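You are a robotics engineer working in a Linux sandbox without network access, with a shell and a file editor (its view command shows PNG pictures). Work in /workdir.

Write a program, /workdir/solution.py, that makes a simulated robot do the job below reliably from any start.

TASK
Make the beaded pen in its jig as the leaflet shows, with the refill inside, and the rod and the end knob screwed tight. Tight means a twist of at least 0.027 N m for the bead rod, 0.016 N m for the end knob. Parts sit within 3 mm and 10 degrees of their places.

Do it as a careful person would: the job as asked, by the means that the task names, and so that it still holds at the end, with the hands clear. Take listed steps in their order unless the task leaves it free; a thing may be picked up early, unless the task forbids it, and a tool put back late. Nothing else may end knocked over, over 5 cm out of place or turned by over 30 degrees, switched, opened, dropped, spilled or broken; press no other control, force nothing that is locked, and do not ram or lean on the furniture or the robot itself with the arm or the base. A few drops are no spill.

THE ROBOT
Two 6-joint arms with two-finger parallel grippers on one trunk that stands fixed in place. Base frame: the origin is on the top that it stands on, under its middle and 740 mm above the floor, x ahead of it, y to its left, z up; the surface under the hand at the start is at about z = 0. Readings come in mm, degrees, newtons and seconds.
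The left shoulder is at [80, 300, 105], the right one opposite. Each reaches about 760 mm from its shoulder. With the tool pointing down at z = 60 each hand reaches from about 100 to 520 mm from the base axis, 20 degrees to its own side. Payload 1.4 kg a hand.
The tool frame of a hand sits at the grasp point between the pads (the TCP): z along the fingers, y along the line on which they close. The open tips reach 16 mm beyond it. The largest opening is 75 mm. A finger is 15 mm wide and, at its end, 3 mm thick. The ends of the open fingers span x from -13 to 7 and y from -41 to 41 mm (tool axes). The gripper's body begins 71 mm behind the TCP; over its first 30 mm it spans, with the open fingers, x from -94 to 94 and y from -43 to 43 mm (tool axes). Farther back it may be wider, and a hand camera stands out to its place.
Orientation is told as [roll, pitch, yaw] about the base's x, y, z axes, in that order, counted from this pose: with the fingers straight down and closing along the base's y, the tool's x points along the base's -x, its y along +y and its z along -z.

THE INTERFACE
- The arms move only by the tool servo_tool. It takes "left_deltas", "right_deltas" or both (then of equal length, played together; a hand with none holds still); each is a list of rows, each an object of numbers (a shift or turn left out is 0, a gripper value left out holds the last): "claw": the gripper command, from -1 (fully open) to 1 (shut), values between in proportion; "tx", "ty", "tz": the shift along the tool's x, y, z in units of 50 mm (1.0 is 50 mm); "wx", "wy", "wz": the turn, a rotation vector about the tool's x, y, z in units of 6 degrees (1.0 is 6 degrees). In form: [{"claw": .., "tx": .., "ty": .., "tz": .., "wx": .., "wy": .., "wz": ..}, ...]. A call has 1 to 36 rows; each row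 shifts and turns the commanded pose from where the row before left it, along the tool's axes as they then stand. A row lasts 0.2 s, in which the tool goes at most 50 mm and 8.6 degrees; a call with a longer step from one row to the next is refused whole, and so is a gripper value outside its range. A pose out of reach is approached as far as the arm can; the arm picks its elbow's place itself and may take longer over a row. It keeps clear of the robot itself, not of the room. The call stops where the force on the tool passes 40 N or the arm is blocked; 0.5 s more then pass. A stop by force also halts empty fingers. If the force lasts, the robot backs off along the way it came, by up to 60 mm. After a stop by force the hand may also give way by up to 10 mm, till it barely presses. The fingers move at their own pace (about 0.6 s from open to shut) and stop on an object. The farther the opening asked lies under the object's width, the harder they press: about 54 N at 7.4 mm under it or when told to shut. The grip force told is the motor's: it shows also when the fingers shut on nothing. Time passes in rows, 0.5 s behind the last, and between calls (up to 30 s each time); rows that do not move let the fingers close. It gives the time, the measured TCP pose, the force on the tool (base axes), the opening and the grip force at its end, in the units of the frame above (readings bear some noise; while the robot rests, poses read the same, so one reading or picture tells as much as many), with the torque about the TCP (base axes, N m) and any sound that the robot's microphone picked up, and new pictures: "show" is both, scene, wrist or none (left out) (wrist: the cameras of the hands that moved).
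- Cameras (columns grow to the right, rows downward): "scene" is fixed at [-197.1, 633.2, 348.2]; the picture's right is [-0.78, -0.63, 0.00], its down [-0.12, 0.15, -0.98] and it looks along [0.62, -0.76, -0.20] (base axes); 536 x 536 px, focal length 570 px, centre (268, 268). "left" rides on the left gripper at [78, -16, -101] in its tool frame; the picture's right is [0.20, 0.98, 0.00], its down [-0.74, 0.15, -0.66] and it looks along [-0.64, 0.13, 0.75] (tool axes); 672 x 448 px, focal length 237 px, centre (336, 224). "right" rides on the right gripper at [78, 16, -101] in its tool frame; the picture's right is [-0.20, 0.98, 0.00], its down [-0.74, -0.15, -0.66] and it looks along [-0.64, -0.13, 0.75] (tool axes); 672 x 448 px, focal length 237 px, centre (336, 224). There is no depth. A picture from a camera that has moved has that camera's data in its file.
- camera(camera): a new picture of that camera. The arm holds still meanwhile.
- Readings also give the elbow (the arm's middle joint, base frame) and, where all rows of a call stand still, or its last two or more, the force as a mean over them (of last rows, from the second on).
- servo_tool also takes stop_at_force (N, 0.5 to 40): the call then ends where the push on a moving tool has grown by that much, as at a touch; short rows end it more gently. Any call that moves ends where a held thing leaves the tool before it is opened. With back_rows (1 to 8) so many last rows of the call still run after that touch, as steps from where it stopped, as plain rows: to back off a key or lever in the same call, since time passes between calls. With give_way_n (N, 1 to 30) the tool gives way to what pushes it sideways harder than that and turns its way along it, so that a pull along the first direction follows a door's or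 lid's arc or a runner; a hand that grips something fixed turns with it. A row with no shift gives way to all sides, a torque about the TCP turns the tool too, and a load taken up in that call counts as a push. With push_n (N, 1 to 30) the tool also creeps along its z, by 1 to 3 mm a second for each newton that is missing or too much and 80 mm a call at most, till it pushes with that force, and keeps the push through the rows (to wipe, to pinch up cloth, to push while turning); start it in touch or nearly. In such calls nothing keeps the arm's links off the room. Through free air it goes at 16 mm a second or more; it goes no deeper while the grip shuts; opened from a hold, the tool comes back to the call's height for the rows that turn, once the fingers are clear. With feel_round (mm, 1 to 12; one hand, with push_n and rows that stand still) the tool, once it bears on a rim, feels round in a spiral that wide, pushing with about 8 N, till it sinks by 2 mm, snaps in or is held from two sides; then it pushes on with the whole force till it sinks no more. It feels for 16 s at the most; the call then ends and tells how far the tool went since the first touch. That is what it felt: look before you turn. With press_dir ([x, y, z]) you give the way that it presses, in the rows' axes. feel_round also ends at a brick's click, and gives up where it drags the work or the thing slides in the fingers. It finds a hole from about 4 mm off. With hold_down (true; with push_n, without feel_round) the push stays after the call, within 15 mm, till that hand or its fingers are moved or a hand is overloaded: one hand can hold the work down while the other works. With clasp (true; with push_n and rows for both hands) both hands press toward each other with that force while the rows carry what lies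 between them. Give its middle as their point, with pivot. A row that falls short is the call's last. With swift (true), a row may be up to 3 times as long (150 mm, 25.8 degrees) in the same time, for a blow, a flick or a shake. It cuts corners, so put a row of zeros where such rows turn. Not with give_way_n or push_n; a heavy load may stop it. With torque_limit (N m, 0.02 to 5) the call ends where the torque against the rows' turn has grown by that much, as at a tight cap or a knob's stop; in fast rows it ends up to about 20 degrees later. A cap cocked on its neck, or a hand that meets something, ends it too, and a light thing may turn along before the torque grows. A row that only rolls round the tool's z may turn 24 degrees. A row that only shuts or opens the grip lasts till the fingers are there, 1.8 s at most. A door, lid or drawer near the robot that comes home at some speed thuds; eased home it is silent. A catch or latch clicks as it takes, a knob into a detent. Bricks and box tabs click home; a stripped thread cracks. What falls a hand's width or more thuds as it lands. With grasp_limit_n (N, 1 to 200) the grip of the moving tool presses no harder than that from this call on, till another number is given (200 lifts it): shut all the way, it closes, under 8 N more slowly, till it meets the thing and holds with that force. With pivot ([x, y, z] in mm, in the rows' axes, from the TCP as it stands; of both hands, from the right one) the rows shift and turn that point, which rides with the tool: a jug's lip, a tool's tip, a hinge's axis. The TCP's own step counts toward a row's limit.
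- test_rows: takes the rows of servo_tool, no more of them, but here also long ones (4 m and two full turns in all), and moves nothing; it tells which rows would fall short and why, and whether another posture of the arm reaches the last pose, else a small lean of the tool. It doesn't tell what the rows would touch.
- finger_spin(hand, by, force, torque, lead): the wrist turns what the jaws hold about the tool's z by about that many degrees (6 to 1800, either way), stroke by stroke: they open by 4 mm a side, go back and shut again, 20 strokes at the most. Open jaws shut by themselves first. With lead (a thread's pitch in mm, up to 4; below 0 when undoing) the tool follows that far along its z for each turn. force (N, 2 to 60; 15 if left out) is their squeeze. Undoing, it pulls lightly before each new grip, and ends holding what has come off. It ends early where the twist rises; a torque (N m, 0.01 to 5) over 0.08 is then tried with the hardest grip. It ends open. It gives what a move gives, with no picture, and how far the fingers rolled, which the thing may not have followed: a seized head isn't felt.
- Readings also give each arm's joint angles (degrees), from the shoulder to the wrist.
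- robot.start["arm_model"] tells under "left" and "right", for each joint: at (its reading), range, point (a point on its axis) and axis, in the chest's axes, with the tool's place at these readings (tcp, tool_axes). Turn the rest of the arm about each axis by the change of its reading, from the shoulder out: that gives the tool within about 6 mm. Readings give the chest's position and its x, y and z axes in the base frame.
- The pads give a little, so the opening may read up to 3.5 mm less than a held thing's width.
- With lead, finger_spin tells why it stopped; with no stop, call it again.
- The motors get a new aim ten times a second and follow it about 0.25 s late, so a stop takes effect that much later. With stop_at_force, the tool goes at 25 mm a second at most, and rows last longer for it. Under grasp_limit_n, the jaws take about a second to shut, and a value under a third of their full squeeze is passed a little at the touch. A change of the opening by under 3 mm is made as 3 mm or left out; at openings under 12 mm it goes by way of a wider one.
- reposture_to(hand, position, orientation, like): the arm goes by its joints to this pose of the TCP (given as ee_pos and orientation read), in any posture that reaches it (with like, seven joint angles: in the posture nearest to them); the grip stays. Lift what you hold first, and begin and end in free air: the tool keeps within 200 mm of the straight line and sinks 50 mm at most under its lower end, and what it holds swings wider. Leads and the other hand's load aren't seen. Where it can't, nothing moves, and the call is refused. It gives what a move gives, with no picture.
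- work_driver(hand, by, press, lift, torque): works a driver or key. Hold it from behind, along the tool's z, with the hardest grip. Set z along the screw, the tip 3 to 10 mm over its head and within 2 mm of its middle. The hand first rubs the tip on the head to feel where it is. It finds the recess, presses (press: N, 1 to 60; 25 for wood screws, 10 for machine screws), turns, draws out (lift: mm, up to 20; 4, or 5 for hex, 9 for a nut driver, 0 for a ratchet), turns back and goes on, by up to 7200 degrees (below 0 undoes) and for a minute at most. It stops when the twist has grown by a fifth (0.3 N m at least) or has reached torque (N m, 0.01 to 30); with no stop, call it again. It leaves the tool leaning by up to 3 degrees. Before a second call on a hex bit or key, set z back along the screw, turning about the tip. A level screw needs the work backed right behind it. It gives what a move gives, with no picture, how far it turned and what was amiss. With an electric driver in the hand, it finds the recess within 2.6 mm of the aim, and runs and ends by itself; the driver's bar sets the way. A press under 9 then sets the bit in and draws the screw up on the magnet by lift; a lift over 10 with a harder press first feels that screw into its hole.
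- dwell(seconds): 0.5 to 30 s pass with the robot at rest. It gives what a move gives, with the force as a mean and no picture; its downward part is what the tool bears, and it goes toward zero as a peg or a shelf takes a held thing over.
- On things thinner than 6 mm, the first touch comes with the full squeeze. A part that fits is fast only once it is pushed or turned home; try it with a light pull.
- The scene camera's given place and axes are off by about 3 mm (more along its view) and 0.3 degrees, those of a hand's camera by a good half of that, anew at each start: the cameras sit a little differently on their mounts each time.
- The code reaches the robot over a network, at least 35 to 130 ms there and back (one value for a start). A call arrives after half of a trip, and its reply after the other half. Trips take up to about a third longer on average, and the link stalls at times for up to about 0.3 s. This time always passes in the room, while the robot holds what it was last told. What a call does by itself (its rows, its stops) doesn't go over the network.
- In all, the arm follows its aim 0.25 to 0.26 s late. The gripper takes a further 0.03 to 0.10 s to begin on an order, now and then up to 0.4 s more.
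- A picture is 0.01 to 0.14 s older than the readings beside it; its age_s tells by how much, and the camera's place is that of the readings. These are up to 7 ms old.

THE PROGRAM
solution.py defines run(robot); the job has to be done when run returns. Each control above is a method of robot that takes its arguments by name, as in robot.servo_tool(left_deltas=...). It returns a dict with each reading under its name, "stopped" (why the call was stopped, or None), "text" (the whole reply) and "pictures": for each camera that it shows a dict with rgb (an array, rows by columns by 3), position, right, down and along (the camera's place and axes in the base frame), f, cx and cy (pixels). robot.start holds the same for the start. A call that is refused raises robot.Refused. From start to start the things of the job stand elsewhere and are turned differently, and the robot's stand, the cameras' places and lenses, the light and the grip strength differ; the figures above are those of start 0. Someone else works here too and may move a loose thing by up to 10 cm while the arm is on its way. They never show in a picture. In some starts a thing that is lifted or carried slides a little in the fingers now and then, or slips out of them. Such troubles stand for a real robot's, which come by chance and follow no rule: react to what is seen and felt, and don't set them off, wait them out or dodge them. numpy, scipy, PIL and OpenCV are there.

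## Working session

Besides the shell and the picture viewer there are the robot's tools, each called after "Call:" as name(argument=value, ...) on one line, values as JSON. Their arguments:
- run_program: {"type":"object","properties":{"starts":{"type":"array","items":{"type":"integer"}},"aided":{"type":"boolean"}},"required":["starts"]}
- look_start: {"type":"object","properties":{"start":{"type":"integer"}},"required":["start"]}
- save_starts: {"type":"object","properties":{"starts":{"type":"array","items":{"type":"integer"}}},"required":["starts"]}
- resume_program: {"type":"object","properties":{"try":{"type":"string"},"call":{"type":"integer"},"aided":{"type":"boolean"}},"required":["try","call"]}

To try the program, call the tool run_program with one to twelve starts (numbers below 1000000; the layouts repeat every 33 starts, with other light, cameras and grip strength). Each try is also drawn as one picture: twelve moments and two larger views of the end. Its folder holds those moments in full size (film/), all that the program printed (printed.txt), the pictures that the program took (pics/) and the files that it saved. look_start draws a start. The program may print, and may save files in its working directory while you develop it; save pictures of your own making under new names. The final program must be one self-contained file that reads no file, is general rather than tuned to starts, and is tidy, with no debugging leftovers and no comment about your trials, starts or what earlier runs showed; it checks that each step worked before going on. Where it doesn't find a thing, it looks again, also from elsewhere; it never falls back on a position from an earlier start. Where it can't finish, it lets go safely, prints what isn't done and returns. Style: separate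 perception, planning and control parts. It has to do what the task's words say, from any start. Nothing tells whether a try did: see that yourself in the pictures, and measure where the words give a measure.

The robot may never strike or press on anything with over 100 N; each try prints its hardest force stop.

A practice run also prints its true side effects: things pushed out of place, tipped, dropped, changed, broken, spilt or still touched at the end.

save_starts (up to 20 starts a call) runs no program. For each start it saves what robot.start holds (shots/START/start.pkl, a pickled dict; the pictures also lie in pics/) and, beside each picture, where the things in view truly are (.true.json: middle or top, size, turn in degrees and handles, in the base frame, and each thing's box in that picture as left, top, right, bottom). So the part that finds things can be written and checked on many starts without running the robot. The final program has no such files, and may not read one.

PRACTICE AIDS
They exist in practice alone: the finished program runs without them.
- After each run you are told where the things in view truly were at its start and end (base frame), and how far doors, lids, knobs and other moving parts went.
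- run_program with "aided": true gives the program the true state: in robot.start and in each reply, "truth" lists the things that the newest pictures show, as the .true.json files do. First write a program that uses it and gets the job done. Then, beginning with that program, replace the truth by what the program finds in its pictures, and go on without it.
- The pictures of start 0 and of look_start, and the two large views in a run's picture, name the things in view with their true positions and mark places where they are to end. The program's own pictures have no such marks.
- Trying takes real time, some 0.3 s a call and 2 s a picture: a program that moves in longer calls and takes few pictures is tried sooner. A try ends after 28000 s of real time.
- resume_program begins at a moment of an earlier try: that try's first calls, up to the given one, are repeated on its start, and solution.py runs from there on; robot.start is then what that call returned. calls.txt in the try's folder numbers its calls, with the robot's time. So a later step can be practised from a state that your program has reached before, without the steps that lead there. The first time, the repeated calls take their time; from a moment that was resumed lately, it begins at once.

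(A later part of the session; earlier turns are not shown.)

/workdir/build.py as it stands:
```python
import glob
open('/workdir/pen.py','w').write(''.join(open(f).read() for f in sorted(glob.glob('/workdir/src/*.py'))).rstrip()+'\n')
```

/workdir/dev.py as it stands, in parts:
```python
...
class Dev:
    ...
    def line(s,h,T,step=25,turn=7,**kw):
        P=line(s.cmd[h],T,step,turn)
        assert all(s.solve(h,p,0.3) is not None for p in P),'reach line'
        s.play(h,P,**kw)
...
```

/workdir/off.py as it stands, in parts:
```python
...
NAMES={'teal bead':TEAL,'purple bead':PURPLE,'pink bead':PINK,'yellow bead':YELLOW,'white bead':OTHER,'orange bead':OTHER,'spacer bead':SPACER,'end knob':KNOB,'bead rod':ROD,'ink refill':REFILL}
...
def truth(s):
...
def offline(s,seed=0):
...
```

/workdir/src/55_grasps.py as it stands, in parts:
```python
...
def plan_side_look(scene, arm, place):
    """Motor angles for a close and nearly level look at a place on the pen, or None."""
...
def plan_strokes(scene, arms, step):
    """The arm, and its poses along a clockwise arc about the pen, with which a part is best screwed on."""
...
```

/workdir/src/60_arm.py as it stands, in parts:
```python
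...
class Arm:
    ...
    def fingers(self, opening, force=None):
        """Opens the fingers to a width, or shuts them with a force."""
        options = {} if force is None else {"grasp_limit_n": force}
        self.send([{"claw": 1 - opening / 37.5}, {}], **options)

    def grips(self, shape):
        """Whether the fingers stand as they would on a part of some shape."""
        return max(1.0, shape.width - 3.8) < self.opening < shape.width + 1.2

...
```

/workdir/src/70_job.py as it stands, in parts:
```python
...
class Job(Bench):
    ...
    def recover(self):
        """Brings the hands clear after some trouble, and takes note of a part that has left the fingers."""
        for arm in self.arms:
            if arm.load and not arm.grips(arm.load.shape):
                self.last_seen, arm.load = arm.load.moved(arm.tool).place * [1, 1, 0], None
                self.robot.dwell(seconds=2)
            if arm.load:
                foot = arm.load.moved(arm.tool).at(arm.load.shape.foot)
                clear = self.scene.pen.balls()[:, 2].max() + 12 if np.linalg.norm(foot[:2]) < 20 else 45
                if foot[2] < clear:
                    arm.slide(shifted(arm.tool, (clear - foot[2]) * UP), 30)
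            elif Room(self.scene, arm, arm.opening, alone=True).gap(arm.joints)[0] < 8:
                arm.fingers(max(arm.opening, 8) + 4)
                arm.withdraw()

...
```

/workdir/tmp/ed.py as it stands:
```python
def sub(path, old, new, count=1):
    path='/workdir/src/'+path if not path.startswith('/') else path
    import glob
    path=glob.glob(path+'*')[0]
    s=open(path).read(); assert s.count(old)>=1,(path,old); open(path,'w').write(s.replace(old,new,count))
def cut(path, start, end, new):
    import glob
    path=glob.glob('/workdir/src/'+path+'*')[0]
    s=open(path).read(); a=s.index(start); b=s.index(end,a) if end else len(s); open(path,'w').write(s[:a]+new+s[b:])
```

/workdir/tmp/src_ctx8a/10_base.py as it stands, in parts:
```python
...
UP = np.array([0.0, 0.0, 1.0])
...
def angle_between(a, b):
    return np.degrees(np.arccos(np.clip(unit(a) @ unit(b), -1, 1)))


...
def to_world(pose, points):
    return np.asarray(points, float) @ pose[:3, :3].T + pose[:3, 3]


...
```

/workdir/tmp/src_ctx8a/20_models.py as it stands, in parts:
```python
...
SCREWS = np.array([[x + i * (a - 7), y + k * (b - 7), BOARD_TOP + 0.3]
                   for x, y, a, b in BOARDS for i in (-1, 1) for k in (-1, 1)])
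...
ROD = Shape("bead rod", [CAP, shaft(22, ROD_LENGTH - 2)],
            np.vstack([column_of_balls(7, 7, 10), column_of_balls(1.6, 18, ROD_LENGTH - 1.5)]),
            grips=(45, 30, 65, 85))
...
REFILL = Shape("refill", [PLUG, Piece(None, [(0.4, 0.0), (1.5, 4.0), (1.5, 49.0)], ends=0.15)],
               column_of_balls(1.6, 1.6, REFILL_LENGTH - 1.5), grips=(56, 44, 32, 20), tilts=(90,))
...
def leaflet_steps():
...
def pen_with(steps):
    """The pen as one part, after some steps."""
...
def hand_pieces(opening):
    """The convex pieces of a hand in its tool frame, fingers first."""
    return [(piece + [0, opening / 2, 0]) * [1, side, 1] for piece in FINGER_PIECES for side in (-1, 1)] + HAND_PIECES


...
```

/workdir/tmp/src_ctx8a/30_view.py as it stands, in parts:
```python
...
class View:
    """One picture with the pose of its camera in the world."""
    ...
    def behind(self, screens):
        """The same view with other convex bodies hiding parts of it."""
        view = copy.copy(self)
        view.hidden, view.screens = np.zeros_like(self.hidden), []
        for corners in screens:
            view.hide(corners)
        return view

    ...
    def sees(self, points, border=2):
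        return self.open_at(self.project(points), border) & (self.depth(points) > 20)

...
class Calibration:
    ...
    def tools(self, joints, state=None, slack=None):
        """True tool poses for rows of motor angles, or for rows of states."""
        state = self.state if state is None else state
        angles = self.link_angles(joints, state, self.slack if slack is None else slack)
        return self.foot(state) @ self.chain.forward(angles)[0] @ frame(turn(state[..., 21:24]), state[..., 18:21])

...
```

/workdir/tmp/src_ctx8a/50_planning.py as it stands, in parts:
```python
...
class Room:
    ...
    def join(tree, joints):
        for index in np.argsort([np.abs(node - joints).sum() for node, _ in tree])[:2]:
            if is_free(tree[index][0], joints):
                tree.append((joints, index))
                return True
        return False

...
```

```bash
cd /workdir && python3 - <<'E'
import sys; sys.path.insert(0,'tmp')
from ed import *
sub('70_job','''            if arm.load and not arm.grips(arm.load.shape):
''','''            if arm.load and not arm.grips(arm.load.shape):
                print("The %s has left the fingers." % arm.load.shape.name)
''')
E
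python3 build.py && cat > tmp/r7.py <<'E'
import sys; sys.path.insert(0,'/workdir')
from off import *
steps=leaflet_steps(); real=pen.stretch
def screws_in(arm,j):
    v=View({'rgb':np.zeros((448,672,3)),'f':237,'cx':336,'cy':224},arm.calibration.tools(j[None])[0]@arm.calibration.mount)
    T=arm.calibration.tools(j[None])[0]
    v=v.behind([to_world(T,p) for p in hand_pieces(14)[:7]]); s=v.eye-SCREWS
    return int((v.sees(SCREWS,8)&(s[:,2]>.25*np.linalg.norm(s,axis=1))).sum())
res={0:[],1:[]}
for s in range(33):
    job=offline(s); job.scene.parts=[p for p in job.scene.parts if p.shape not in(ROD,REFILL)]; line=[]
    for k in (1,9):
        st=steps[k]; job.scene.pen=pen_with(steps[:k+1]); arm,arc=plan_strokes(job.scene,job.arms,st)
        place=(st.loose_height+st.shape.pieces[0].points[:,2].max())*UP
        for a in (arm,arm.other):
            o=[]
            for new in (0,1):
                pen.stretch=real if new else (lambda j:0*j[:,2])
                j=plan_side_look(job.scene,a,place)
                if j is None: o.append('none'); continue
                e=(a.calibration.tools(j[None])[0]@a.calibration.mount)[:3,3]-place
                o.append('e%d s%d d%d el%d'%(j[2],screws_in(a,j),np.linalg.norm(e),90-angle_between(e,UP)))
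                res[new].append((j[2],screws_in(a,j),np.linalg.norm(e),a is arm))
            line.append(o[0] if o[0]==o[1] else '%s -> %s'%tuple(o))
    print(s,' | '.join(line))
for k,r in res.items(): r=np.array(r); print(k,len(r),'elbow',np.percentile(r[:,0],[0,5,20,50]),'screws',np.bincount(r[:,1].astype(int)))
E
time python3 tmp/r7.py
```

```text
0 e46 s5 d169 el16 -> e65 s6 d169 el16 | e102 s7 d169 el16 | e53 s4 d170 el16 -> e70 s3 d170 el16 | e79 s3 d169 el16
1 e123 s7 d170 el16 | e43 s5 d169 el16 -> e65 s6 d170 el16 | e106 s2 d170 el16 | e54 s4 d170 el16 -> e71 s3 d170 el16
2 e63 s6 d170 el16 | e90 s6 d170 el16 | e48 s4 d170 el16 -> e66 s4 d169 el16 | e72 s2 d170 el16
3 e65 s6 d170 el16 | e122 s4 d170 el16 | e52 s4 d170 el16 -> e70 s4 d169 el16 | e94 s3 d169 el16
4 e85 s6 d169 el16 | e77 s6 d169 el16 | e95 s2 d169 el16 | e58 s2 d170 el16
5 e81 s6 d170 el16 | e102 s7 d169 el16 | e53 s4 d170 el16 -> e70 s3 d170 el16 | e84 s2 d170 el16
6 e82 s6 d169 el16 | e102 s7 d170 el16 | e55 s4 d169 el16 -> e72 s3 d169 el16 | e79 s3 d170 el16
7 e73 s6 d170 el16 | e78 s6 d170 el16 | e59 s4 d169 el16 | e61 s2 d170 el16
8 e82 s6 d169 el16 | e107 s6 d170 el16 | e55 s4 d169 el16 -> e71 s3 d169 el16 | e80 s3 d169 el16
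9 e82 s6 d169 el16 | e101 s7 d170 el16 | e54 s4 d169 el16 -> e71 s3 d169 el16 | e84 s2 d170 el16
10 e50 s6 d170 el16 -> e70 s6 d169 el16 | e70 s6 d169 el16 | e35 s4 d169 el16 -> e60 s4 d169 el16 | e35 s4 d170 el16 -> e87 s3 d170 el16
11 e117 s7 d170 el16 | e51 s6 d169 el16 -> e71 s7 d169 el16 | e95 s4 d169 el16 | e37 s4 d169 el16 -> e60 s3 d170 el16
12 e69 s6 d169 el16 | e110 s7 d170 el16 | e33 s4 d169 el16 -> e59 s4 d169 el16 | e35 s4 d169 el16 -> e87 s3 d169 el16
13 e125 s5 d170 el16 | e111 s4 d170 el16 | e48 s4 d170 el16 -> e66 s4 d170 el16 | e85 s3 d169 el16
14 e97 s4 d169 el16 | e110 s7 d169 el16 | e34 s4 d169 el16 -> e59 s4 d170 el16 | e87 s3 d170 el16
15 e66 s6 d169 el16 | e101 s7 d170 el16 | e54 s4 d170 el16 -> e94 s4 d170 el16 | e78 s3 d170 el16
16 e64 s6 d170 el16 | e108 s6 d169 el16 | e49 s4 d170 el16 -> e67 s4 d169 el16 | e85 s3 d170 el16
17 e50 s6 d170 el16 -> e70 s6 d170 el16 | e110 s7 d170 el16 | e34 s4 d170 el16 -> e59 s4 d170 el16 | e87 s3 d170 el16
18 e49 s6 d170 el16 -> e69 s6 d169 el16 | e110 s7 d170 el16 | e73 s3 d170 el16 | e87 s3 d170 el16
19 e46 s5 d170 el16 -> e66 s6 d169 el16 | e107 s6 d170 el16 | e54 s4 d169 el16 -> e71 s3 d169 el16 | e79 s3 d170 el16
20 e81 s6 d170 el16 | e101 s7 d169 el16 | e54 s4 d170 el16 -> e71 s3 d170 el16 | e78 s3 d169 el16
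21 e48 s6 d170 el16 -> e69 s6 d170 el16 | e110 s7 d170 el16 | e31 s4 d170 el16 -> e58 s4 d170 el16 | e31 s4 d170 el16 -> e88 s3 d169 el16
22 e81 s6 d169 el16 | e51 s6 d170 el16 -> e71 s7 d169 el16 | e94 s4 d170 el16 | e86 s1 d169 el16
23 e44 s6 d169 el16 -> e64 s6 d170 el16 | e116 s7 d170 el16 | e53 s4 d169 el16 -> e70 s4 d170 el16 | e93 s3 d169 el16
24 e64 s6 d169 el16 | e109 s6 d170 el16 | e49 s4 d170 el16 -> e67 s4 d169 el16 | e86 s3 d169 el16
25 e123 s7 d169 el16 | e44 s5 d170 el16 -> e66 s6 d170 el16 | e104 s1 d170 el16 | e24 s4 d170 el16 -> e56 s4 d169 el16
26 e49 s6 d169 el16 -> e69 s6 d169 el16 | e116 s4 d169 el16 | e33 s4 d169 el16 -> e58 s4 d169 el16 | e93 s3 d169 el16
27 e49 s6 d169 el16 -> e69 s6 d170 el16 | e115 s6 d169 el16 | e33 s4 d170 el16 -> e59 s4 d170 el16 | e87 s3 d169 el16
28 e104 s7 d170 el16 | e104 s7 d170 el16 | e82 s3 d169 el16 | e94 s3 d169 el16
29 e82 s6 d170 el16 | e53 s6 d169 el16 -> e72 s7 d169 el16 | e94 s4 d170 el16 | e41 s4 d169 el16 -> e62 s3 d169 el16
30 e123 s7 d169 el16 | e44 s5 d169 el16 -> e66 s6 d169 el16 | e106 s2 d170 el16 | e55 s4 d170 el16 -> e71 s3 d169 el16
31 e46 s5 d169 el16 -> e66 s6 d169 el16 | e102 s7 d169 el16 | e54 s4 d169 el16 -> e71 s3 d169 el16 | e79 s3 d170 el16
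32 e49 s6 d169 el16 -> e70 s6 d170 el16 | e110 s7 d169 el16 | e34 s4 d169 el16 -> e59 s4 d169 el16 | e94 s2 d169 el16
0 132 elbow [24.75 34.47 49.7  79.05] screws [ 0  2  9 20 39  7 35 20]
1 132 elbow [56.28 59.59 66.72 80.83] screws [ 0  2  9 35 24  1 38 23]
real	2m13.696s
user	2m34.101s
sys	0m1.069s
```

```bash
cd /workdir && awk 'length>120' pen.py | wc -l && cp pen.py solution.py && cp pen.py tmp/pen_v3.py && python3 -c "import solution; print('ok')"
```

```text
0
ok
```

Call:
run_program(starts=[265,278,282,285,286,287,290,291,292,293,294,295])

```text
start 265: the program ran to its end; ended at 1486 s after 797 calls; force stops 0; side effects: none; picture: runs/042_start265/film.png
truly, at the start (base frame, mm): ink refill middle [289.0, 105.0, 39.0], turned -90.0 degrees; teal bead middle [164.0, -331.0, 7.0], turned 73.0 degrees; spacer bead middle [286.0, -228.0, 11.0], turned -99.0 degrees; pink bead middle [429.0, -180.0, 10.0], turned 73.0 degrees; spacer bead middle [299.0, -296.0, 11.0], turned -109.0 degrees; spacer bead middle [254.0, -256.0, 11.0], turned -76.0 degrees; purple bead middle [270.0, 23.0, 7.0], turned -97.0 degrees; bead rod middle [290.0, 150.0, 58.0], turned -90.0 degrees; end knob middle [434.0, -23.0, 7.0], turned 162.0 degrees; white bead middle [335.0, -305.0, 24.0], turned -90.0 degrees; orange bead middle [290.0, -260.0, 24.0], turned -90.0 degrees; leaflet middle [584.0, -154.0, 133.0], turned -93.0 degrees; pen barrel middle [290.0, -50.0, 44.0], turned -90.0 degrees
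truly, at the end (base frame, mm): teal bead middle [290.0, -50.0, 97.0], turned 56.0 degrees; spacer bead middle [290.0, -50.0, 151.0], turned -165.0 degrees; pink bead middle [290.0, -50.0, 119.0], turned -53.0 degrees; spacer bead middle [290.0, -50.0, 107.0], turned -117.0 degrees; yellow bead middle [290.0, -50.0, 141.0], turned -27.0 degrees; spacer bead middle [290.0, -50.0, 131.0], turned -73.0 degrees; purple bead middle [290.0, -50.0, 160.0], turned -101.0 degrees; bead rod middle [290.0, -50.0, 124.0], turned -119.0 degrees; end knob middle [290.0, -50.0, 175.0], turned 163.0 degrees; orange bead middle [290.0, -260.0, 24.0], turned -90.0 degrees; white bead middle [335.0, -305.0, 24.0], turned -90.0 degrees; pen barrel middle [290.0, -50.0, 44.0], turned -97.0 degrees; leaflet middle [584.0, -154.0, 133.0], turned -93.0 degrees
Trying again, as the pink bead is not where it was.
Trying again, as the right arm was stopped on its way.
The pink bead has left the fingers.
Trying again, as the right arm was stopped on its way.
The pink bead has left the fingers.
Trying again, as the right arm was stopped on its way.
The spacer bead has left the fingers.
Trying again, as the fingers did not shut on the spacer bead.
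The pen is complete.

start 278: the program ran to its end; ended at 1119 s after 600 calls; force stops 0; side effects: none; picture: runs/042_start278/film.png
truly, at the start (base frame, mm): ink refill middle [339.0, 155.0, 39.0], turned -90.0 degrees; teal bead middle [396.0, -290.0, 7.0], turned 140.0 degrees; spacer bead middle [295.0, -165.0, 20.0], turned -90.0 degrees; pink bead middle [285.0, 26.0, 10.0], turned -9.0 degrees; spacer bead middle [311.0, -247.0, 11.0], turned -108.0 degrees; yellow bead middle [277.0, 131.0, 7.0], turned -126.0 degrees; spacer bead middle [375.0, -212.0, 14.0], turned -88.0 degrees; purple bead middle [251.0, -272.0, 7.0], turned -137.0 degrees; bead rod middle [340.0, 200.0, 58.0], turned -90.0 degrees; end knob middle [448.0, 190.0, 7.0], turned -50.0 degrees; white bead middle [385.0, -255.0, 24.0], turned -90.0 degrees; orange bead middle [340.0, -210.0, 24.0], turned -90.0 degrees; pen barrel middle [340.0, 0.0, 44.0], turned -90.0 degrees; leaflet middle [620.0, 28.0, 133.0], turned -105.0 degrees
truly, at the end (base frame, mm): teal bead middle [340.0, 0.0, 97.0], turned -89.0 degrees; spacer bead middle [340.0, 0.0, 131.0], turned -72.0 degrees; pink bead middle [340.0, 0.0, 119.0], turned -61.0 degrees; spacer bead middle [340.0, 0.0, 107.0], turned -73.0 degrees; yellow bead middle [340.0, 0.0, 141.0], turned -142.0 degrees; spacer bead middle [340.0, 0.0, 151.0], turned -161.0 degrees; purple bead middle [340.0, 0.0, 160.0], turned -73.0 degrees; bead rod middle [340.0, 0.0, 124.0], turned -124.0 degrees; end knob middle [340.0, 0.0, 175.0], turned -88.0 degrees; orange bead middle [340.0, -210.0, 24.0], turned -90.0 degrees; white bead middle [385.0, -255.0, 24.0], turned -90.0 degrees; pen barrel middle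 [340.0, 0.0, 44.0], turned -97.0 degrees
The pen is complete.

start 282: the program ran to its end; ended at 1086 s after 572 calls; force stops 0; side effects: none; picture: runs/042_start282/film.png
truly, at the start (base frame, mm): ink refill middle [339.0, 155.0, 39.0], turned -90.0 degrees; teal bead middle [205.0, 56.0, 7.0], turned -84.0 degrees; spacer bead middle [313.0, -169.0, 11.0], turned -76.0 degrees; pink bead middle [433.0, -96.0, 10.0], turned -146.0 degrees; spacer bead middle [319.0, -246.0, 11.0], turned -87.0 degrees; yellow bead middle [308.0, -75.0, 7.0], turned -172.0 degrees; purple bead middle [270.0, 3.0, 7.0], turned 45.0 degrees; bead rod middle [340.0, 200.0, 58.0], turned -90.0 degrees; end knob middle [419.0, 58.0, 7.0], turned -63.0 degrees; white bead middle [385.0, -255.0, 24.0], turned -90.0 degrees; orange bead middle [340.0, -210.0, 24.0], turned -90.0 degrees; pen barrel middle [340.0, 0.0, 44.0], turned -90.0 degrees; leaflet middle [620.0, 25.0, 133.0], turned -103.0 degrees
truly, at the end (base frame, mm): teal bead middle [340.0, 0.0, 97.0], turned -74.0 degrees; spacer bead middle [340.0, 0.0, 131.0], turned -51.0 degrees; pink bead middle [340.0, 0.0, 119.0], turned -131.0 degrees; spacer bead middle [340.0, 0.0, 107.0], turned -55.0 degrees; yellow bead middle [340.0, 0.0, 141.0], turned 88.0 degrees; spacer bead middle [340.0, 0.0, 151.0], turned -89.0 degrees; purple bead middle [340.0, 0.0, 160.0], turned -26.0 degrees; bead rod middle [340.0, 0.0, 124.0], turned -125.0 degrees; end knob middle [340.0, 0.0, 175.0], turned -84.0 degrees; orange bead middle [340.0, -210.0, 24.0], turned -90.0 degrees; white bead middle [385.0, -255.0, 24.0], turned -90.0 degrees; pen barrel middle [340.0, 0.0, 44.0], turned -97.0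 degrees
The pen is complete.

start 285: the program ran to its end; ended at 798 s after 461 calls; force stops 0; side effects: none; picture: runs/042_start285/film.png
truly, at the start (base frame, mm): ink refill middle [339.0, 155.0, 39.0], turned -90.0 degrees; teal bead middle [328.0, -347.0, 7.0], turned -147.0 degrees; spacer bead middle [325.0, -170.0, 11.0], turned -96.0 degrees; pink bead middle [312.0, -113.0, 10.0], turned 45.0 degrees; spacer bead middle [375.0, -182.0, 11.0], turned -79.0 degrees; yellow bead middle [441.0, 165.0, 7.0], turned -150.0 degrees; spacer bead middle [353.0, -251.0, 11.0], turned -71.0 degrees; purple bead middle [264.0, 40.0, 7.0], turned 97.0 degrees; bead rod middle [340.0, 200.0, 58.0], turned -90.0 degrees; white bead middle [385.0, -255.0, 24.0], turned -90.0 degrees; orange bead middle [340.0, -210.0, 24.0], turned -90.0 degrees; pen barrel middle [340.0, 0.0, 44.0], turned -90.0 degrees; leaflet middle [617.0, -42.0, 133.0], turned -85.0 degrees
truly, at the end (base frame, mm): teal bead middle [338.0, 2.0, 97.0], turned -86.0 degrees; spacer bead middle [337.0, 3.0, 151.0], turned -70.0 degrees; pink bead middle [338.0, 2.0, 119.0], turned 56.0 degrees; spacer bead middle [339.0, 2.0, 107.0], turned -80.0 degrees; spacer bead middle [338.0, 2.0, 131.0], turned -23.0 degrees; purple bead middle [338.0, 3.0, 160.0], turned -169.0 degrees; bead rod middle [338.0, 2.0, 124.0], turned -118.0 degrees; end knob middle [337.0, -20.0, 15.0], turned -119.0 degrees; orange bead middle [340.0, -210.0, 24.0], turned -90.0 degrees; white bead middle [385.0, -255.0, 24.0], turned -90.0 degrees; pen barrel middle [340.0, 0.0, 44.0], turned -90.0 degrees
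Stopped, as no hand can get at the end knob where it lies.
Not done: end knob.

start 286: the program ran to its end; ended at 1078 s after 563 calls; force stops 0; side effects: none; picture: runs/042_start286/film.png
truly, at the start (base frame, mm): teal bead middle [209.0, -41.0, 7.0], turned 147.0 degrees; spacer bead middle [327.0, -227.0, 11.0], turned -95.0 degrees; pink bead middle [421.0, -182.0, 10.0], turned -36.0 degrees; spacer bead middle [334.0, -295.0, 11.0], turned -116.0 degrees; yellow bead middle [419.0, -20.0, 7.0], turned 34.0 degrees; spacer bead middle [294.0, -229.0, 11.0], turned -100.0 degrees; purple bead middle [297.0, 28.0, 7.0], turned -80.0 degrees; bead rod middle [340.0, 150.0, 58.0], turned -90.0 degrees; end knob middle [246.0, -19.0, 7.0], turned 130.0 degrees; white bead middle [385.0, -305.0, 24.0], turned -90.0 degrees; orange bead middle [340.0, -260.0, 24.0], turned -90.0 degrees; pen barrel middle [340.0, -50.0, 44.0], turned -90.0 degrees; leaflet middle [582.0, 46.0, 133.0], turned -82.0 degrees
truly, at the end (base frame, mm): teal bead middle [340.0, -50.0, 97.0], turned 122.0 degrees; spacer bead middle [340.0, -50.0, 107.0], turned -122.0 degrees; pink bead middle [340.0, -50.0, 119.0], turned -32.0 degrees; spacer bead middle [340.0, -50.0, 151.0], turned -43.0 degrees; yellow bead middle [340.0, -50.0, 141.0], turned 139.0 degrees; spacer bead middle [340.0, -50.0, 131.0], turned -160.0 degrees; purple bead middle [340.0, -50.0, 160.0], turned -73.0 degrees; bead rod middle [340.0, -50.0, 124.0], turned -116.0 degrees; end knob middle [340.0, -50.0, 175.0], turned 104.0 degrees; orange bead middle [340.0, -260.0, 24.0], turned -90.0 degrees; white bead middle [385.0, -305.0, 24.0], turned -90.0 degrees; pen barrel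 middle [340.0, -50.0, 44.0], turned -97.0 degrees
The pen is complete.

start 287: the program ran to its end; ended at 1088 s after 601 calls; force stops 0; side effects: none; picture: runs/042_start287/film.png
truly, at the start (base frame, mm): ink refill middle [289.0, 155.0, 39.0], turned -90.0 degrees; teal bead middle [433.0, -156.0, 7.0], turned -54.0 degrees; spacer bead middle [274.0, -180.0, 11.0], turned -93.0 degrees; spacer bead middle [332.0, -182.0, 11.0], turned -102.0 degrees; yellow bead middle [359.0, -115.0, 7.0], turned -128.0 degrees; spacer bead middle [273.0, -243.0, 11.0], turned -102.0 degrees; purple bead middle [174.0, 66.0, 7.0], turned 54.0 degrees; bead rod middle [290.0, 200.0, 58.0], turned -90.0 degrees; end knob middle [210.0, 88.0, 7.0], turned -163.0 degrees; white bead middle [335.0, -255.0, 24.0], turned -90.0 degrees; orange bead middle [290.0, -210.0, 24.0], turned -90.0 degrees; pen barrel middle [290.0, 0.0, 44.0], turned -90.0 degrees; leaflet middle [604.0, 45.0, 133.0], turned -83.0 degrees
truly, at the end (base frame, mm): teal bead middle [290.0, 0.0, 97.0], turned -27.0 degrees; spacer bead middle [290.0, 0.0, 107.0], turned -64.0 degrees; pink bead middle [290.0, 0.0, 119.0], turned -123.0 degrees; spacer bead middle [290.0, 0.0, 151.0], turned -143.0 degrees; yellow bead middle [290.0, 0.0, 141.0], turned -115.0 degrees; spacer bead middle [290.0, 0.0, 131.0], turned -43.0 degrees; purple bead middle [290.0, 0.0, 160.0], turned 59.0 degrees; bead rod middle [290.0, 0.0, 124.0], turned -128.0 degrees; end knob middle [290.0, 0.0, 175.0], turned -169.0 degrees; white bead middle [335.0, -255.0, 24.0], turned -90.0 degrees; orange bead middle [290.0, -210.0, 24.0], turned -90.0 degrees; pen barrel middle [290.0, 0.0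, 44.0], turned -96.0 degrees
The pen is complete.

start 290: the program ran to its end; ended at 1153 s after 614 calls; force stops 0; side effects: none; picture: runs/042_start290/film.png
truly, at the start (base frame, mm): ink refill middle [339.0, 155.0, 39.0], turned -90.0 degrees; teal bead middle [216.0, -94.0, 7.0], turned -60.0 degrees; spacer bead middle [305.0, -170.0, 11.0], turned -95.0 degrees; pink bead middle [220.0, 66.0, 10.0], turned -91.0 degrees; spacer bead middle [354.0, -254.0, 11.0], turned -113.0 degrees; yellow bead middle [363.0, -299.0, 7.0], turned -54.0 degrees; purple bead middle [475.0, 10.0, 7.0], turned 161.0 degrees; bead rod middle [340.0, 200.0, 58.0], turned -90.0 degrees; end knob middle [373.0, 8.0, 15.0], turned 39.0 degrees; white bead middle [385.0, -255.0, 24.0], turned -90.0 degrees; orange bead middle [340.0, -210.0, 24.0], turned -90.0 degrees; pen barrel middle [340.0, 0.0, 44.0], turned -90.0 degrees; leaflet middle [650.0, 23.0, 133.0], turned -96.0 degrees
truly, at the end (base frame, mm): teal bead middle [340.0, 0.0, 97.0], turned -68.0 degrees; spacer bead middle [340.0, 0.0, 151.0], turned -26.0 degrees; pink bead middle [340.0, 0.0, 119.0], turned -88.0 degrees; spacer bead middle [340.0, 0.0, 131.0], turned -69.0 degrees; yellow bead middle [340.0, 0.0, 141.0], turned -97.0 degrees; spacer bead middle [340.0, 0.0, 107.0], turned -57.0 degrees; purple bead middle [340.0, 0.0, 160.0], turned 142.0 degrees; bead rod middle [340.0, 0.0, 124.0], turned -126.0 degrees; end knob middle [340.0, 0.0, 175.0], turned -47.0 degrees; orange bead middle [340.0, -210.0, 24.0], turned -90.0 degrees; white bead middle [385.0, -255.0, 24.0], turned -90.0 degrees; pen barrel middle [340.0, 0.0, 44.0], turned -97.0 degrees
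Trying again, as the right arm was stopped on its way.
The pen is complete.

start 291: the program ran to its end; ended at 1087 s after 616 calls; force stops 0; side effects: none; picture: runs/042_start291/film.png
truly, at the start (base frame, mm): ink refill middle [339.0, 155.0, 39.0], turned -90.0 degrees; teal bead middle [427.0, -131.0, 7.0], turned 156.0 degrees; pink bead middle [361.0, -335.0, 10.0], turned -171.0 degrees; spacer bead middle [310.0, -258.0, 11.0], turned -92.0 degrees; yellow bead middle [316.0, -78.0, 7.0], turned -91.0 degrees; spacer bead middle [340.0, -243.0, 11.0], turned -71.0 degrees; purple bead middle [266.0, 161.0, 7.0], turned -60.0 degrees; bead rod middle [340.0, 200.0, 58.0], turned -90.0 degrees; end knob middle [319.0, 245.0, 15.0], turned 134.0 degrees; white bead middle [385.0, -255.0, 24.0], turned -90.0 degrees; orange bead middle [340.0, -210.0, 24.0], turned -90.0 degrees; pen barrel middle [340.0, 0.0, 44.0], turned -90.0 degrees; leaflet middle [640.0, 77.0, 133.0], turned -102.0 degrees
truly, at the end (base frame, mm): teal bead middle [340.0, 0.0, 97.0], turned 170.0 degrees; spacer bead middle [340.0, 0.0, 151.0], turned 25.0 degrees; pink bead middle [340.0, 0.0, 119.0], turned -119.0 degrees; spacer bead middle [340.0, 0.0, 107.0], turned -29.0 degrees; yellow bead middle [340.0, 0.0, 141.0], turned -154.0 degrees; spacer bead middle [340.0, 0.0, 131.0], turned -112.0 degrees; purple bead middle [340.0, 0.0, 160.0], turned -70.0 degrees; bead rod middle [340.0, 0.0, 124.0], turned -124.0 degrees; end knob middle [340.0, 0.0, 175.0], turned 91.0 degrees; orange bead middle [340.0, -210.0, 24.0], turned -90.0 degrees; white bead middle [385.0, -255.0, 24.0], turned -90.0 degrees; pen barrel middle [340.0, 0.0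, 44.0], turned -96.0 degrees
The pen is complete.

start 292: the program ran to its end; ended at 1069 s after 566 calls; force stops 0; side effects: none; picture: runs/042_start292/film.png
truly, at the start (base frame, mm): teal bead middle [196.0, -34.0, 7.0], turned 118.0 degrees; spacer bead middle [301.0, -165.0, 11.0], turned -109.0 degrees; pink bead middle [179.0, -99.0, 10.0], turned -55.0 degrees; spacer bead middle [272.0, -244.0, 11.0], turned -66.0 degrees; yellow bead middle [388.0, 9.0, 7.0], turned -17.0 degrees; spacer bead middle [245.0, -210.0, 20.0], turned -90.0 degrees; purple bead middle [367.0, -101.0, 7.0], turned 167.0 degrees; bead rod middle [290.0, 200.0, 58.0], turned -90.0 degrees; end knob middle [232.0, 6.0, 7.0], turned 7.0 degrees; white bead middle [335.0, -255.0, 24.0], turned -90.0 degrees; orange bead middle [290.0, -210.0, 24.0], turned -90.0 degrees; leaflet middle [514.0, 86.0, 133.0], turned -90.0 degrees; pen barrel middle [290.0, 0.0, 44.0], turned -90.0 degrees
truly, at the end (base frame, mm): teal bead middle [290.0, 0.0, 97.0], turned 104.0 degrees; spacer bead middle [290.0, 0.0, 151.0], turned -60.0 degrees; pink bead middle [290.0, 0.0, 119.0], turned -67.0 degrees; spacer bead middle [290.0, 0.0, 107.0], turned -9.0 degrees; yellow bead middle [290.0, 0.0, 141.0], turned 0.0 degrees; spacer bead middle [290.0, 0.0, 131.0], turned -34.0 degrees; purple bead middle [290.0, 0.0, 160.0], turned -173.0 degrees; bead rod middle [290.0, 0.0, 124.0], turned -131.0 degrees; end knob middle [290.0, 0.0, 175.0], turned -7.0 degrees; white bead middle [335.0, -255.0, 24.0], turned -90.0 degrees; orange bead middle [290.0, -210.0, 24.0], turned -90.0 degrees; pen barrel middle [290.0, 0.0, 44.0], turned -97.0 degrees; leaflet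 middle [514.0, 86.0, 133.0], turned -90.0 degrees
The pen is complete.

start 293: the program ran to its end; ended at 1034 s after 571 calls; force stops 0; side effects: none; picture: runs/042_start293/film.png
truly, at the start (base frame, mm): ink refill middle [339.0, 105.0, 39.0], turned -90.0 degrees; teal bead middle [233.0, -244.0, 7.0], turned 93.0 degrees; spacer bead middle [353.0, -219.0, 11.0], turned -95.0 degrees; pink bead middle [451.0, -53.0, 10.0], turned 99.0 degrees; spacer bead middle [313.0, -293.0, 11.0], turned -119.0 degrees; yellow bead middle [281.0, -42.0, 7.0], turned 50.0 degrees; spacer bead middle [306.0, -248.0, 11.0], turned -97.0 degrees; purple bead middle [437.0, -117.0, 7.0], turned -172.0 degrees; bead rod middle [340.0, 150.0, 58.0], turned -90.0 degrees; end knob middle [260.0, 40.0, 7.0], turned 145.0 degrees; white bead middle [385.0, -305.0, 24.0], turned -90.0 degrees; orange bead middle [340.0, -260.0, 24.0], turned -90.0 degrees; pen barrel middle [340.0, -50.0, 44.0], turned -90.0 degrees; leaflet middle [587.0, 41.0, 133.0], turned -87.0 degrees
truly, at the end (base frame, mm): teal bead middle [340.0, -50.0, 97.0], turned 153.0 degrees; spacer bead middle [340.0, -50.0, 151.0], turned -36.0 degrees; pink bead middle [340.0, -50.0, 119.0], turned 100.0 degrees; spacer bead middle [340.0, -50.0, 107.0], turned -81.0 degrees; yellow bead middle [340.0, -50.0, 141.0], turned 81.0 degrees; spacer bead middle [340.0, -50.0, 131.0], turned -91.0 degrees; purple bead middle [340.0, -50.0, 160.0], turned -174.0 degrees; bead rod middle [340.0, -50.0, 124.0], turned -121.0 degrees; end knob middle [340.0, -50.0, 175.0], turned 142.0 degrees; orange bead middle [340.0, -260.0, 24.0], turned -90.0 degrees; white bead middle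 [385.0, -305.0, 24.0], turned -90.0 degrees; pen barrel middle [340.0, -50.0, 44.0], turned -97.0 degrees
The pen is complete.

start 294: the program ran to its end; ended at 1062 s after 582 calls; force stops 0; side effects: none; picture: runs/042_start294/film.png
truly, at the start (base frame, mm): ink refill middle [289.0, 105.0, 39.0], turned -90.0 degrees; teal bead middle [236.0, -139.0, 7.0], turned -125.0 degrees; spacer bead middle [258.0, -219.0, 11.0], turned -91.0 degrees; pink bead middle [431.0, -260.0, 10.0], turned 81.0 degrees; spacer bead middle [262.0, -293.0, 11.0], turned -98.0 degrees; yellow bead middle [340.0, -174.0, 7.0], turned 124.0 degrees; spacer bead middle [293.0, -294.0, 11.0], turned -84.0 degrees; purple bead middle [198.0, -289.0, 7.0], turned -133.0 degrees; bead rod middle [290.0, 150.0, 58.0], turned -90.0 degrees; end knob middle [162.0, 61.0, 7.0], turned -38.0 degrees; white bead middle [335.0, -305.0, 24.0], turned -90.0 degrees; orange bead middle [290.0, -260.0, 24.0], turned -90.0 degrees; pen barrel middle [290.0, -50.0, 44.0], turned -90.0 degrees; leaflet middle [549.0, 41.0, 133.0], turned -72.0 degrees
truly, at the end (base frame, mm): teal bead middle [290.0, -50.0, 97.0], turned -124.0 degrees; spacer bead middle [290.0, -50.0, 107.0], turned -34.0 degrees; pink bead middle [290.0, -50.0, 119.0], turned 111.0 degrees; spacer bead middle [290.0, -50.0, 151.0], turned -35.0 degrees; yellow bead middle [290.0, -50.0, 141.0], turned 82.0 degrees; spacer bead middle [290.0, -50.0, 131.0], turned -118.0 degrees; purple bead middle [290.0, -50.0, 160.0], turned 179.0 degrees; bead rod middle [290.0, -50.0, 124.0], turned -119.0 degrees; end knob middle [290.0, -50.0, 175.0], turned -36.0 degrees; orange bead middle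 [290.0, -260.0, 24.0], turned -90.0 degrees; white bead middle [335.0, -305.0, 24.0], turned -90.0 degrees; pen barrel middle [290.0, -50.0, 44.0], turned -97.0 degrees; leaflet middle [549.0, 41.0, 133.0], turned -72.0 degrees
Trying again, as the spacer bead is not where it was.
The pen is complete.

start 295: the program ran to its end; ended at 1082 s after 605 calls; force stops 0; side effects: none; picture: runs/042_start295/film.png
truly, at the start (base frame, mm): ink refill middle [339.0, 205.0, 39.0], turned -90.0 degrees; teal bead middle [464.0, -76.0, 7.0], turned 118.0 degrees; spacer bead middle [375.0, -162.0, 11.0], turned -97.0 degrees; pink bead middle [242.0, -137.0, 10.0], turned -56.0 degrees; spacer bead middle [350.0, -196.0, 11.0], turned -105.0 degrees; yellow bead middle [341.0, -13.0, 7.0], turned -117.0 degrees; spacer bead middle [306.0, -170.0, 11.0], turned -89.0 degrees; purple bead middle [333.0, 128.0, 7.0], turned -76.0 degrees; bead rod middle [340.0, 250.0, 58.0], turned -90.0 degrees; end knob middle [211.0, -22.0, 7.0], turned 18.0 degrees; white bead middle [385.0, -205.0, 24.0], turned -90.0 degrees; orange bead middle [340.0, -160.0, 24.0], turned -90.0 degrees; pen barrel middle [340.0, 50.0, 44.0], turned -90.0 degrees; leaflet middle [616.0, 96.0, 133.0], turned -83.0 degrees
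truly, at the end (base frame, mm): teal bead middle [340.0, 50.0, 97.0], turned 134.0 degrees; spacer bead middle [340.0, 50.0, 151.0], turned -79.0 degrees; pink bead middle [340.0, 50.0, 119.0], turned -82.0 degrees; spacer bead middle [340.0, 50.0, 131.0], turned -99.0 degrees; yellow bead middle [340.0, 50.0, 141.0], turned -166.0 degrees; spacer bead middle [340.0, 50.0, 107.0], turned 6.0 degrees; purple bead middle [340.0, 50.0, 160.0], turned -169.0 degrees; bead rod middle [340.0, 50.0, 124.0], turned -129.0 degrees; end knob middle [340.0, 50.0, 175.0], turned 2.0 degrees; white bead middle [385.0, -205.0, 24.0], turned -90.0 degrees; orange bead middle [340.0, -160.0, 24.0], turned -90.0 degrees
The pen is complete.
```

View /workdir/runs/042_start285/film.png

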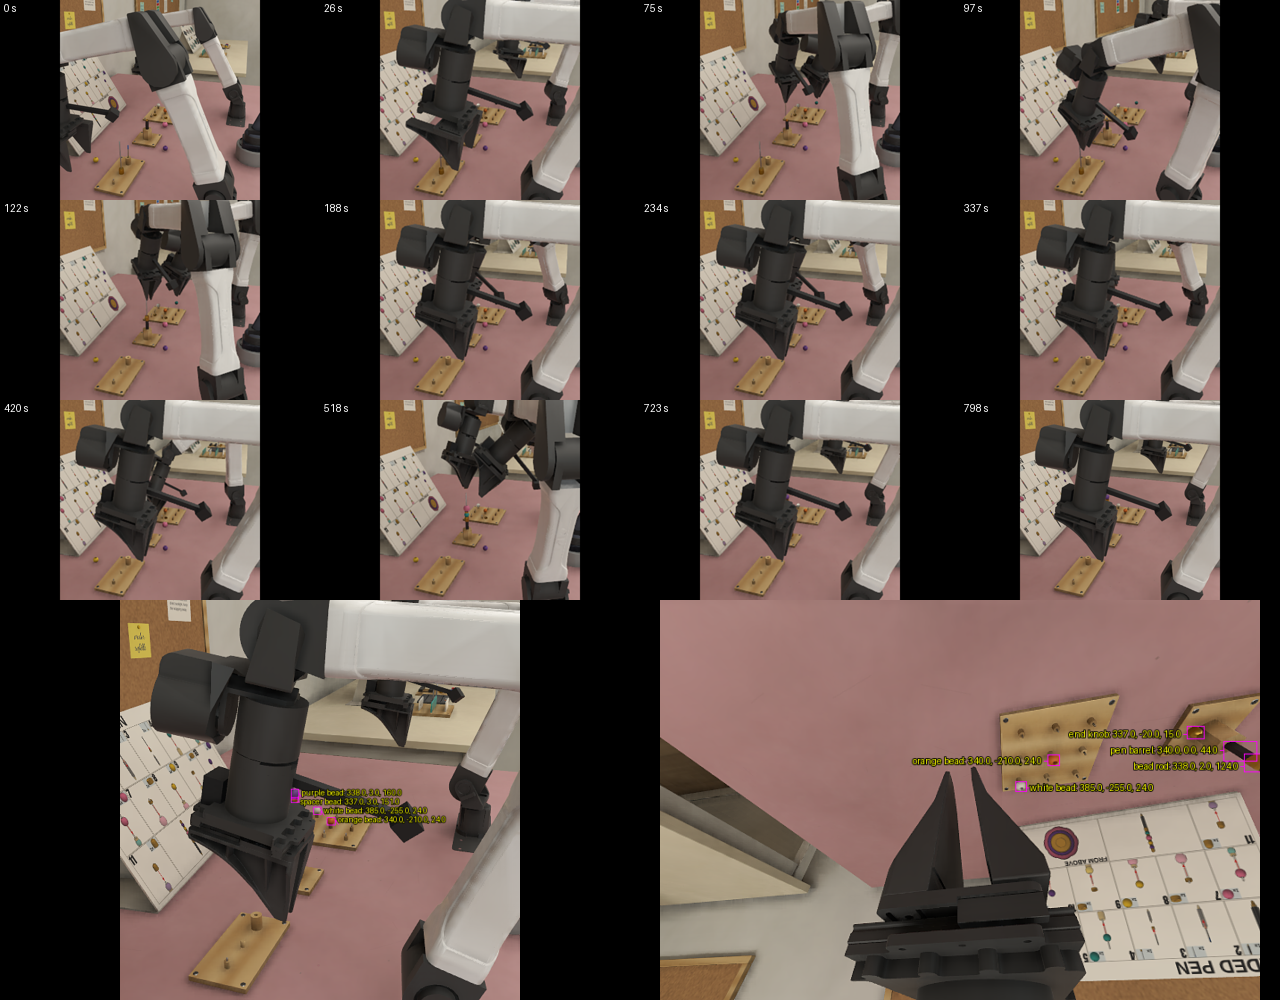

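```bash
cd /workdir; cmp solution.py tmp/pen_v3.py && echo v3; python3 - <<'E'
import sys; sys.path.insert(0,'/workdir')
from off import *
for s in range(33):
    T=truth(s); job=None
    ref=[o for o in T if o['name'] in('pen barrel',)]
    rod=[o for o in T if o['name']=='bead rod']
    O=np.array(ref[0]['centre'])*[1,1,0] if ref else np.array(rod[0]['centre'])*[1,1,0]-[0,200,0]
    for o in T:
        c=np.array(o['centre'])-O
        if o['name'] in NAMES and o['name'] not in('bead rod','ink refill') and np.abs(c[:2]).max()<45: print(s,o['name'],c,o['tilt'])
E
grep -n "end kn\|SHOVE\|RELAY\|EXAMINE\|note\|survey" runs/038_start54/log.txt | cut -c1-200; tail -25 runs/042_start285/calls.txt; sed -n '/^def odd_grasps/,/^def settled/p' solution.py
```

```text
v3
2 teal bead [  8. -38.  15.] 0
10 end knob [-30. -24.  15.] 0
17 yellow bead [ 13. -32.  15.] 0
21 end knob [  5. -30.  15.] 0
32 pink bead [  8. -34.  18.] 0
3:survey [] extra []
27:   TRUE bead rod [  0   0 124] y-126 t0 | end knob [  5 -30  15] y-98 t0 | pen barrel [ 0  0 44] y-97 t0
87:   [400] note ['purple [-52.  100.2   7.4]', 'end kn [  4.6 -29.7  11.9] t178/22']
96:[431] EXAMINE
97:   [438] note ['end kn [  5.1 -29.8  14.5]']
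99:[438] RELAY
100:[438] SHOVE end kn [  5.1 -29.8  14.5] right [-33.   0.   0.] lean 41
101:[445] EXAMINE
102:   [451] note ['end kn [-12.3 -18.4  14.7]']
104:[451] RELAY
105:[451] SHOVE end kn [-12.3 -18.4  14.7] right [-28.58  16.5    0.  ] lean 35
106:[458] EXAMINE
107:   [465] note ['end kn [-28.4  -1.3  14.7]']
108:[465] PICK end kn [-28.4  -1.3  14.7] left 1.7 lean 46 open 24
120:   TRUE bead rod [  0   0 124] y-126 t0 | end knob [  0   0 175] y161 t0 | pen barrel [ 0  0 44] y-97 t0
437 729.2 s servo_tool
438 732.6 s servo_tool
439 735.0 s servo_tool
440 738.4 s servo_tool
441 738.5 s camera
442 741.8 s servo_tool
443 746.4 s servo_tool
444 746.5 s camera
445 750.8 s servo_tool
446 755.6 s servo_tool
447 755.7 s camera
448 766.8 s servo_tool
449 766.8 s camera
450 768.6 s servo_tool
451 768.7 s camera
452 769.7 s servo_tool
453 772.9 s servo_tool
454 775.3 s servo_tool
455 778.9 s servo_tool
456 779.0 s camera
457 785.8 s servo_tool
458 785.9 s camera
459 789.8 s servo_tool
460 789.8 s camera
461 798.4 s servo_tool
def odd_grasps(arm, part, count=1500):
    """Tool poses, and heights on the part, for grasps of any lean and roll."""
    rotations, random = odd_turns(arm.outward(part.place), count), np.random.default_rng(1)
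    closing = rotations[:, :, 1]
    along = (closing @ part.axis)[:, None]
    allowed = np.clip(along, -part.shape.askew - 0.05, part.shape.askew + 0.05)
    square = unit(closing - along * part.axis)
    rotations = swing(closing, square * np.sqrt(1 - allowed ** 2) + allowed * part.axis) @ rotations
    heights = random.choice(part.shape.grips, count)
    return grasp_poses(part, rotations, heights, random.uniform(-4.5, 3, count)), heights


def sight_gaps(eyes, place, things):
    """How far the lines from a place towards some cameras pass by some balls, in their first few centimetres."""
    lines = place + unit(eyes - place)[:, None] * np.arange(10, 70, 4)[:, None]
    return ball_gaps(np.pad(lines, ((0, 0), (0, 0), (0, 1))), things)


def grasp_options(scene, arm, part, kind):
    """The grasps of some kind with which an arm can come at a part, shut on it and lift it."""
    tools, heights = kind(arm, part)
    things = Room(scene, arm, 0, ignore=part).things
    keep = tip_clearance(tools, part.shape.width + 5) > -0.1
    keep &= (hand_gaps(tools, part.shape.width + 5, things).T > [0.8, 4]).all(1)
    if not keep.any():
        return []
    tools, heights = tools[keep], heights[keep]
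    stages = np.array([tools, shifted(tools, -HOVER * tools[:, :3, 2]), shifted(tools, 40 * UP)])
    joints, reached = arm.solve(stages)
    keep = reached.reshape(3, -1).all(0)
    if not keep.any():
        return []
    joints, tools, heights = joints.reshape(3, -1, 6)[:, keep], tools[keep], heights[keep]
    ease = 0.1 * np.minimum(arm.chain.spare(joints).min(0), 10) - 0.01 * askew(arm, tools, part.place)
    ease -= 2 * np.abs(tools[:, :3, 1] @ part.axis) + 2 * np.abs(tools[:, 2, 1])
    ease -= 0.04 * np.abs(heights - part.shape.grip) + 0.01 * np.linalg.norm(part.place - arm.foot)
    ease += 0.4 * np.minimum(sight_gaps((tools @ arm.calibration.mount)[:, :3, 3], part.at(part.shape.grip), things), 4)
    shut = np.array([Room(scene, arm, part.shape.width, ignore=part, alone=True).gaps(stage) for stage in joints[::2]])
    openings, scores = part.shape.width + np.array([12, 8, 5]), []
    for opening in openings:
        room = Room(scene, arm, opening, alone=True)
        fine, floor, coarse = np.concatenate([[room.gaps(stage) for stage in joints[:2]], shut]).min(0)
        score = ease + np.minimum(fine, 4) + 0.3 * np.minimum(coarse, 12) + 0.01 * opening
        scores.append(np.where((fine > 0.8) & (floor > -TIP_ROUNDING - 0.1) & (coarse > 4), score, -np.inf))
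    grasps = []
    for tool, score, opening in zip(tools, np.max(scores, 0), openings[np.argmax(scores, 0)]):
        load = part.moved(np.linalg.inv(tool))
        for sign in (1, -1) if part.shape.either_way_up else (1,):
            if np.isfinite(score) and (sign * load.axis[2] < 0.1 or not part.shape.either_way_up):
                grasps.append(Grasp(score, arm, tool, opening, replace(load, axis=sign * load.axis)))
    return sorted(grasps, key=lambda grasp: -grasp.score)[:300]


def choose_grasp(scene, part, grasps, seat):
    """Of some grasps of one arm, the best from which the part can be brought to a seat, or None."""
    if not grasps:
        return None
    keys = np.round([np.r_[80 * grasp.load.axis, grasp.load.place / 10] for grasp in grasps])
    _, first, kinds = np.unique(keys, axis=0, return_index=True, return_inverse=True)
    reach = hold_options(grasps[0].arm, [grasps[index].load for index in first], seat)[1].max(1)
    scores = np.array([grasp.score for grasp in grasps]) + reach[kinds.ravel()]
    best, tried = None, set()
    for index in np.argsort(-scores)[:np.isfinite(scores).sum()]:
        grasp, kind = grasps[index], kinds.ravel()[index]
        if len(tried) > 12 or best and best.score > scores[index]:
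            break
        hold = None if kind in tried else plan_hold(scene, grasp.arm, grasp.load, seat, part)
        tried.add(kind)
        if hold and (best is None or grasp.score + hold.score > best.score):
            best = replace(grasp, score=grasp.score + hold.score)
    return best


def pen_seat(step):
    """The seat of a step on the pen; what is not screwed on may slide down the last of the way."""
    end, drop = (step.loose_height, 1.5) if step.thread else (step.height + 1, 40.0)
    return Seat((step.top + ENTRY_GAP - step.shape.foot) * UP, end * UP, drop)


def table_seats(scene, arm, shape, tilts, ignore=None):
    """Seats on bare table for a part at each of some tilts, at places that lie handy for an arm."""
    spots = grid_of(np.arange(-160, 81, 20), np.arange(-340, 341, 20), [0])
    things = np.vstack([FIXTURES] + [part.balls() for part in scene.things() if part is not ignore])
    gaps = ball_gaps(np.pad(spots, ((0, 0), (0, 1)))[:, None], things) * (surface_under(spots) == 0)
    spots = spots[gaps >= min(30 + shape.height / 2, 0.8 * gaps.max())]
    own, other = (np.linalg.norm((spots - foot)[:, :2], axis=1) for foot in (arm.foot, arm.other.foot))
    for tilt in tilts:
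        for azimuth in (0, 180, 90, 270) if tilt else (0,):
            for reach in (290, 230):
                spot = spots[np.argmin(np.abs(own - reach) + 0.3 * other)]
                axis = turn(tilt * heading(arm.outward(spot) + azimuth + 90)) @ UP
                end = resting(shape, spot - (shape.foot + shape.height / 2) * axis, axis, 0.0)
                yield Seat(end.place + 30 * UP, end.place, 3.0, axis)


def plan_pick(scene, arms, part, seat, kinds=(plain_grasps, odd_grasps)):
    """The best grasp from which a part can go straight to a seat, or None."""
    for kind in kinds:
        grasps = [choose_grasp(scene, part, grasp_options(scene, arm, part, kind), seat) for arm in arms]
        if any(grasps):
            return max(filter(None, grasps), key=lambda grasp: grasp.score)
    return None


def plan_relay(scene, arms, part, seat):
    """A grasp and a seat on the table from which a part that lies awkwardly can go on to its seat, or None."""
    others = replace(scene, parts=[thing for thing in scene.parts if thing is not part])
    for kind in (plain_grasps, odd_grasps):
        options = [(arm, grasp_options(scene, arm, part, kind)[:60]) for arm in arms]
        for tilt in part.shape.tilts:
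            for arm, grasps in options:
                for stop in table_seats(scene, arm, part.shape, [tilt], part):
                    grasp = choose_grasp(scene, part, grasps, stop)
                    laid = settled(Part(part.shape, stop.end, stop.axis))
                    if grasp and plan_pick(others, arms, laid, seat, [plain_grasps]):
                        return grasp, stop
    return None


def free_ways(scene, part, length):
    """The directions in which a part can slide some way unhindered, and how roomy it lies there."""
    ways = np.array([heading(azimuth) for azimuth in range(0, 360, 15)])
    things = np.vstack([FIXTURES] + [thing.balls() for thing in scene.things() if thing is not part])
    gaps = [ball_gaps(carried(frame(position=share * length * ways), part.balls()), things)
            for share in np.linspace(0, 1, 7)]
    ends = part.at(part.shape.grip) + length * ways
    room = np.min([gaps[-1], scene.leaflet.distance(ends) / 2, np.linalg.norm(ends[:, :2], axis=1) / 2], 0)
    free = (np.min(gaps, 0) > np.minimum(gaps[0], 1) - 1) & (surface_under(ends) <= surface_under(part.place))
    return ways[free], room[free]


def plan_shove(scene, arms, part, length=25.0):
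    """An arm, and two poses between which its shut fingertips shove a part to a freer place, or None."""
    ways, room = free_ways(scene, part, length)
    middle, best = part.at(part.shape.grip), (-np.inf, None)
    for arm in arms if len(ways) else ():
        rotations = odd_turns(arm.outward(middle), 2500)
        way = np.arange(len(rotations)) % len(ways)
        lead, tip = part.shape.width / 2 + 13, [0.5, 0, 16]
        tools = frame(rotations, middle - rotations @ tip)
        line = np.array([shifted(tools, run * ways[way]) for run in np.linspace(-lead, length - lead + 8, 6)])
        rise = 1.5 - tip_clearance(line, 0).min(0)
        line = shifted(line, np.outer(rise, UP))
        stages = np.concatenate([shifted(line[:1], -HOVER * rotations[:, :, 2]), line,
                                 shifted(line[-1:], -HOVER * rotations[:, :, 2])])
        things = Room(scene, arm, 0, ignore=part).things
        keep = (rise < max(part.shape.width / 2 - 3, 2.5)) & (hand_gaps(line[0], 0, part.balls())[0] > 1.5)
        for stage in stages:
            keep[keep] = (hand_gaps(stage[keep], 0, things).T > [1.5, 5]).all(1)
        if not keep.any():
            continue
        joints, reached = arm.solve(stages[:, keep])
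        gaps = Room(scene, arm, 0, ignore=part, alone=True).gaps(joints)
        fine, _, coarse = np.reshape(gaps, (3, len(stages), -1)).min(1)
        score = 0.2 * room[way[keep]] + np.minimum(fine, 4) + 0.3 * np.minimum(coarse, 12)
        score += 3 * np.abs((rotations[:, :, 1] * ways[way]).sum(1))[keep] - 0.03 * lean_of(tools[keep])
        score[~reached.reshape(len(stages), -1).all(0) | (coarse < 5)] = -np.inf
        if score.max() > best[0]:
            best = score.max(), (arm, *line[[0, -1]][:, keep][:, score.argmax()])
    return best[1]


def settled(part):
```

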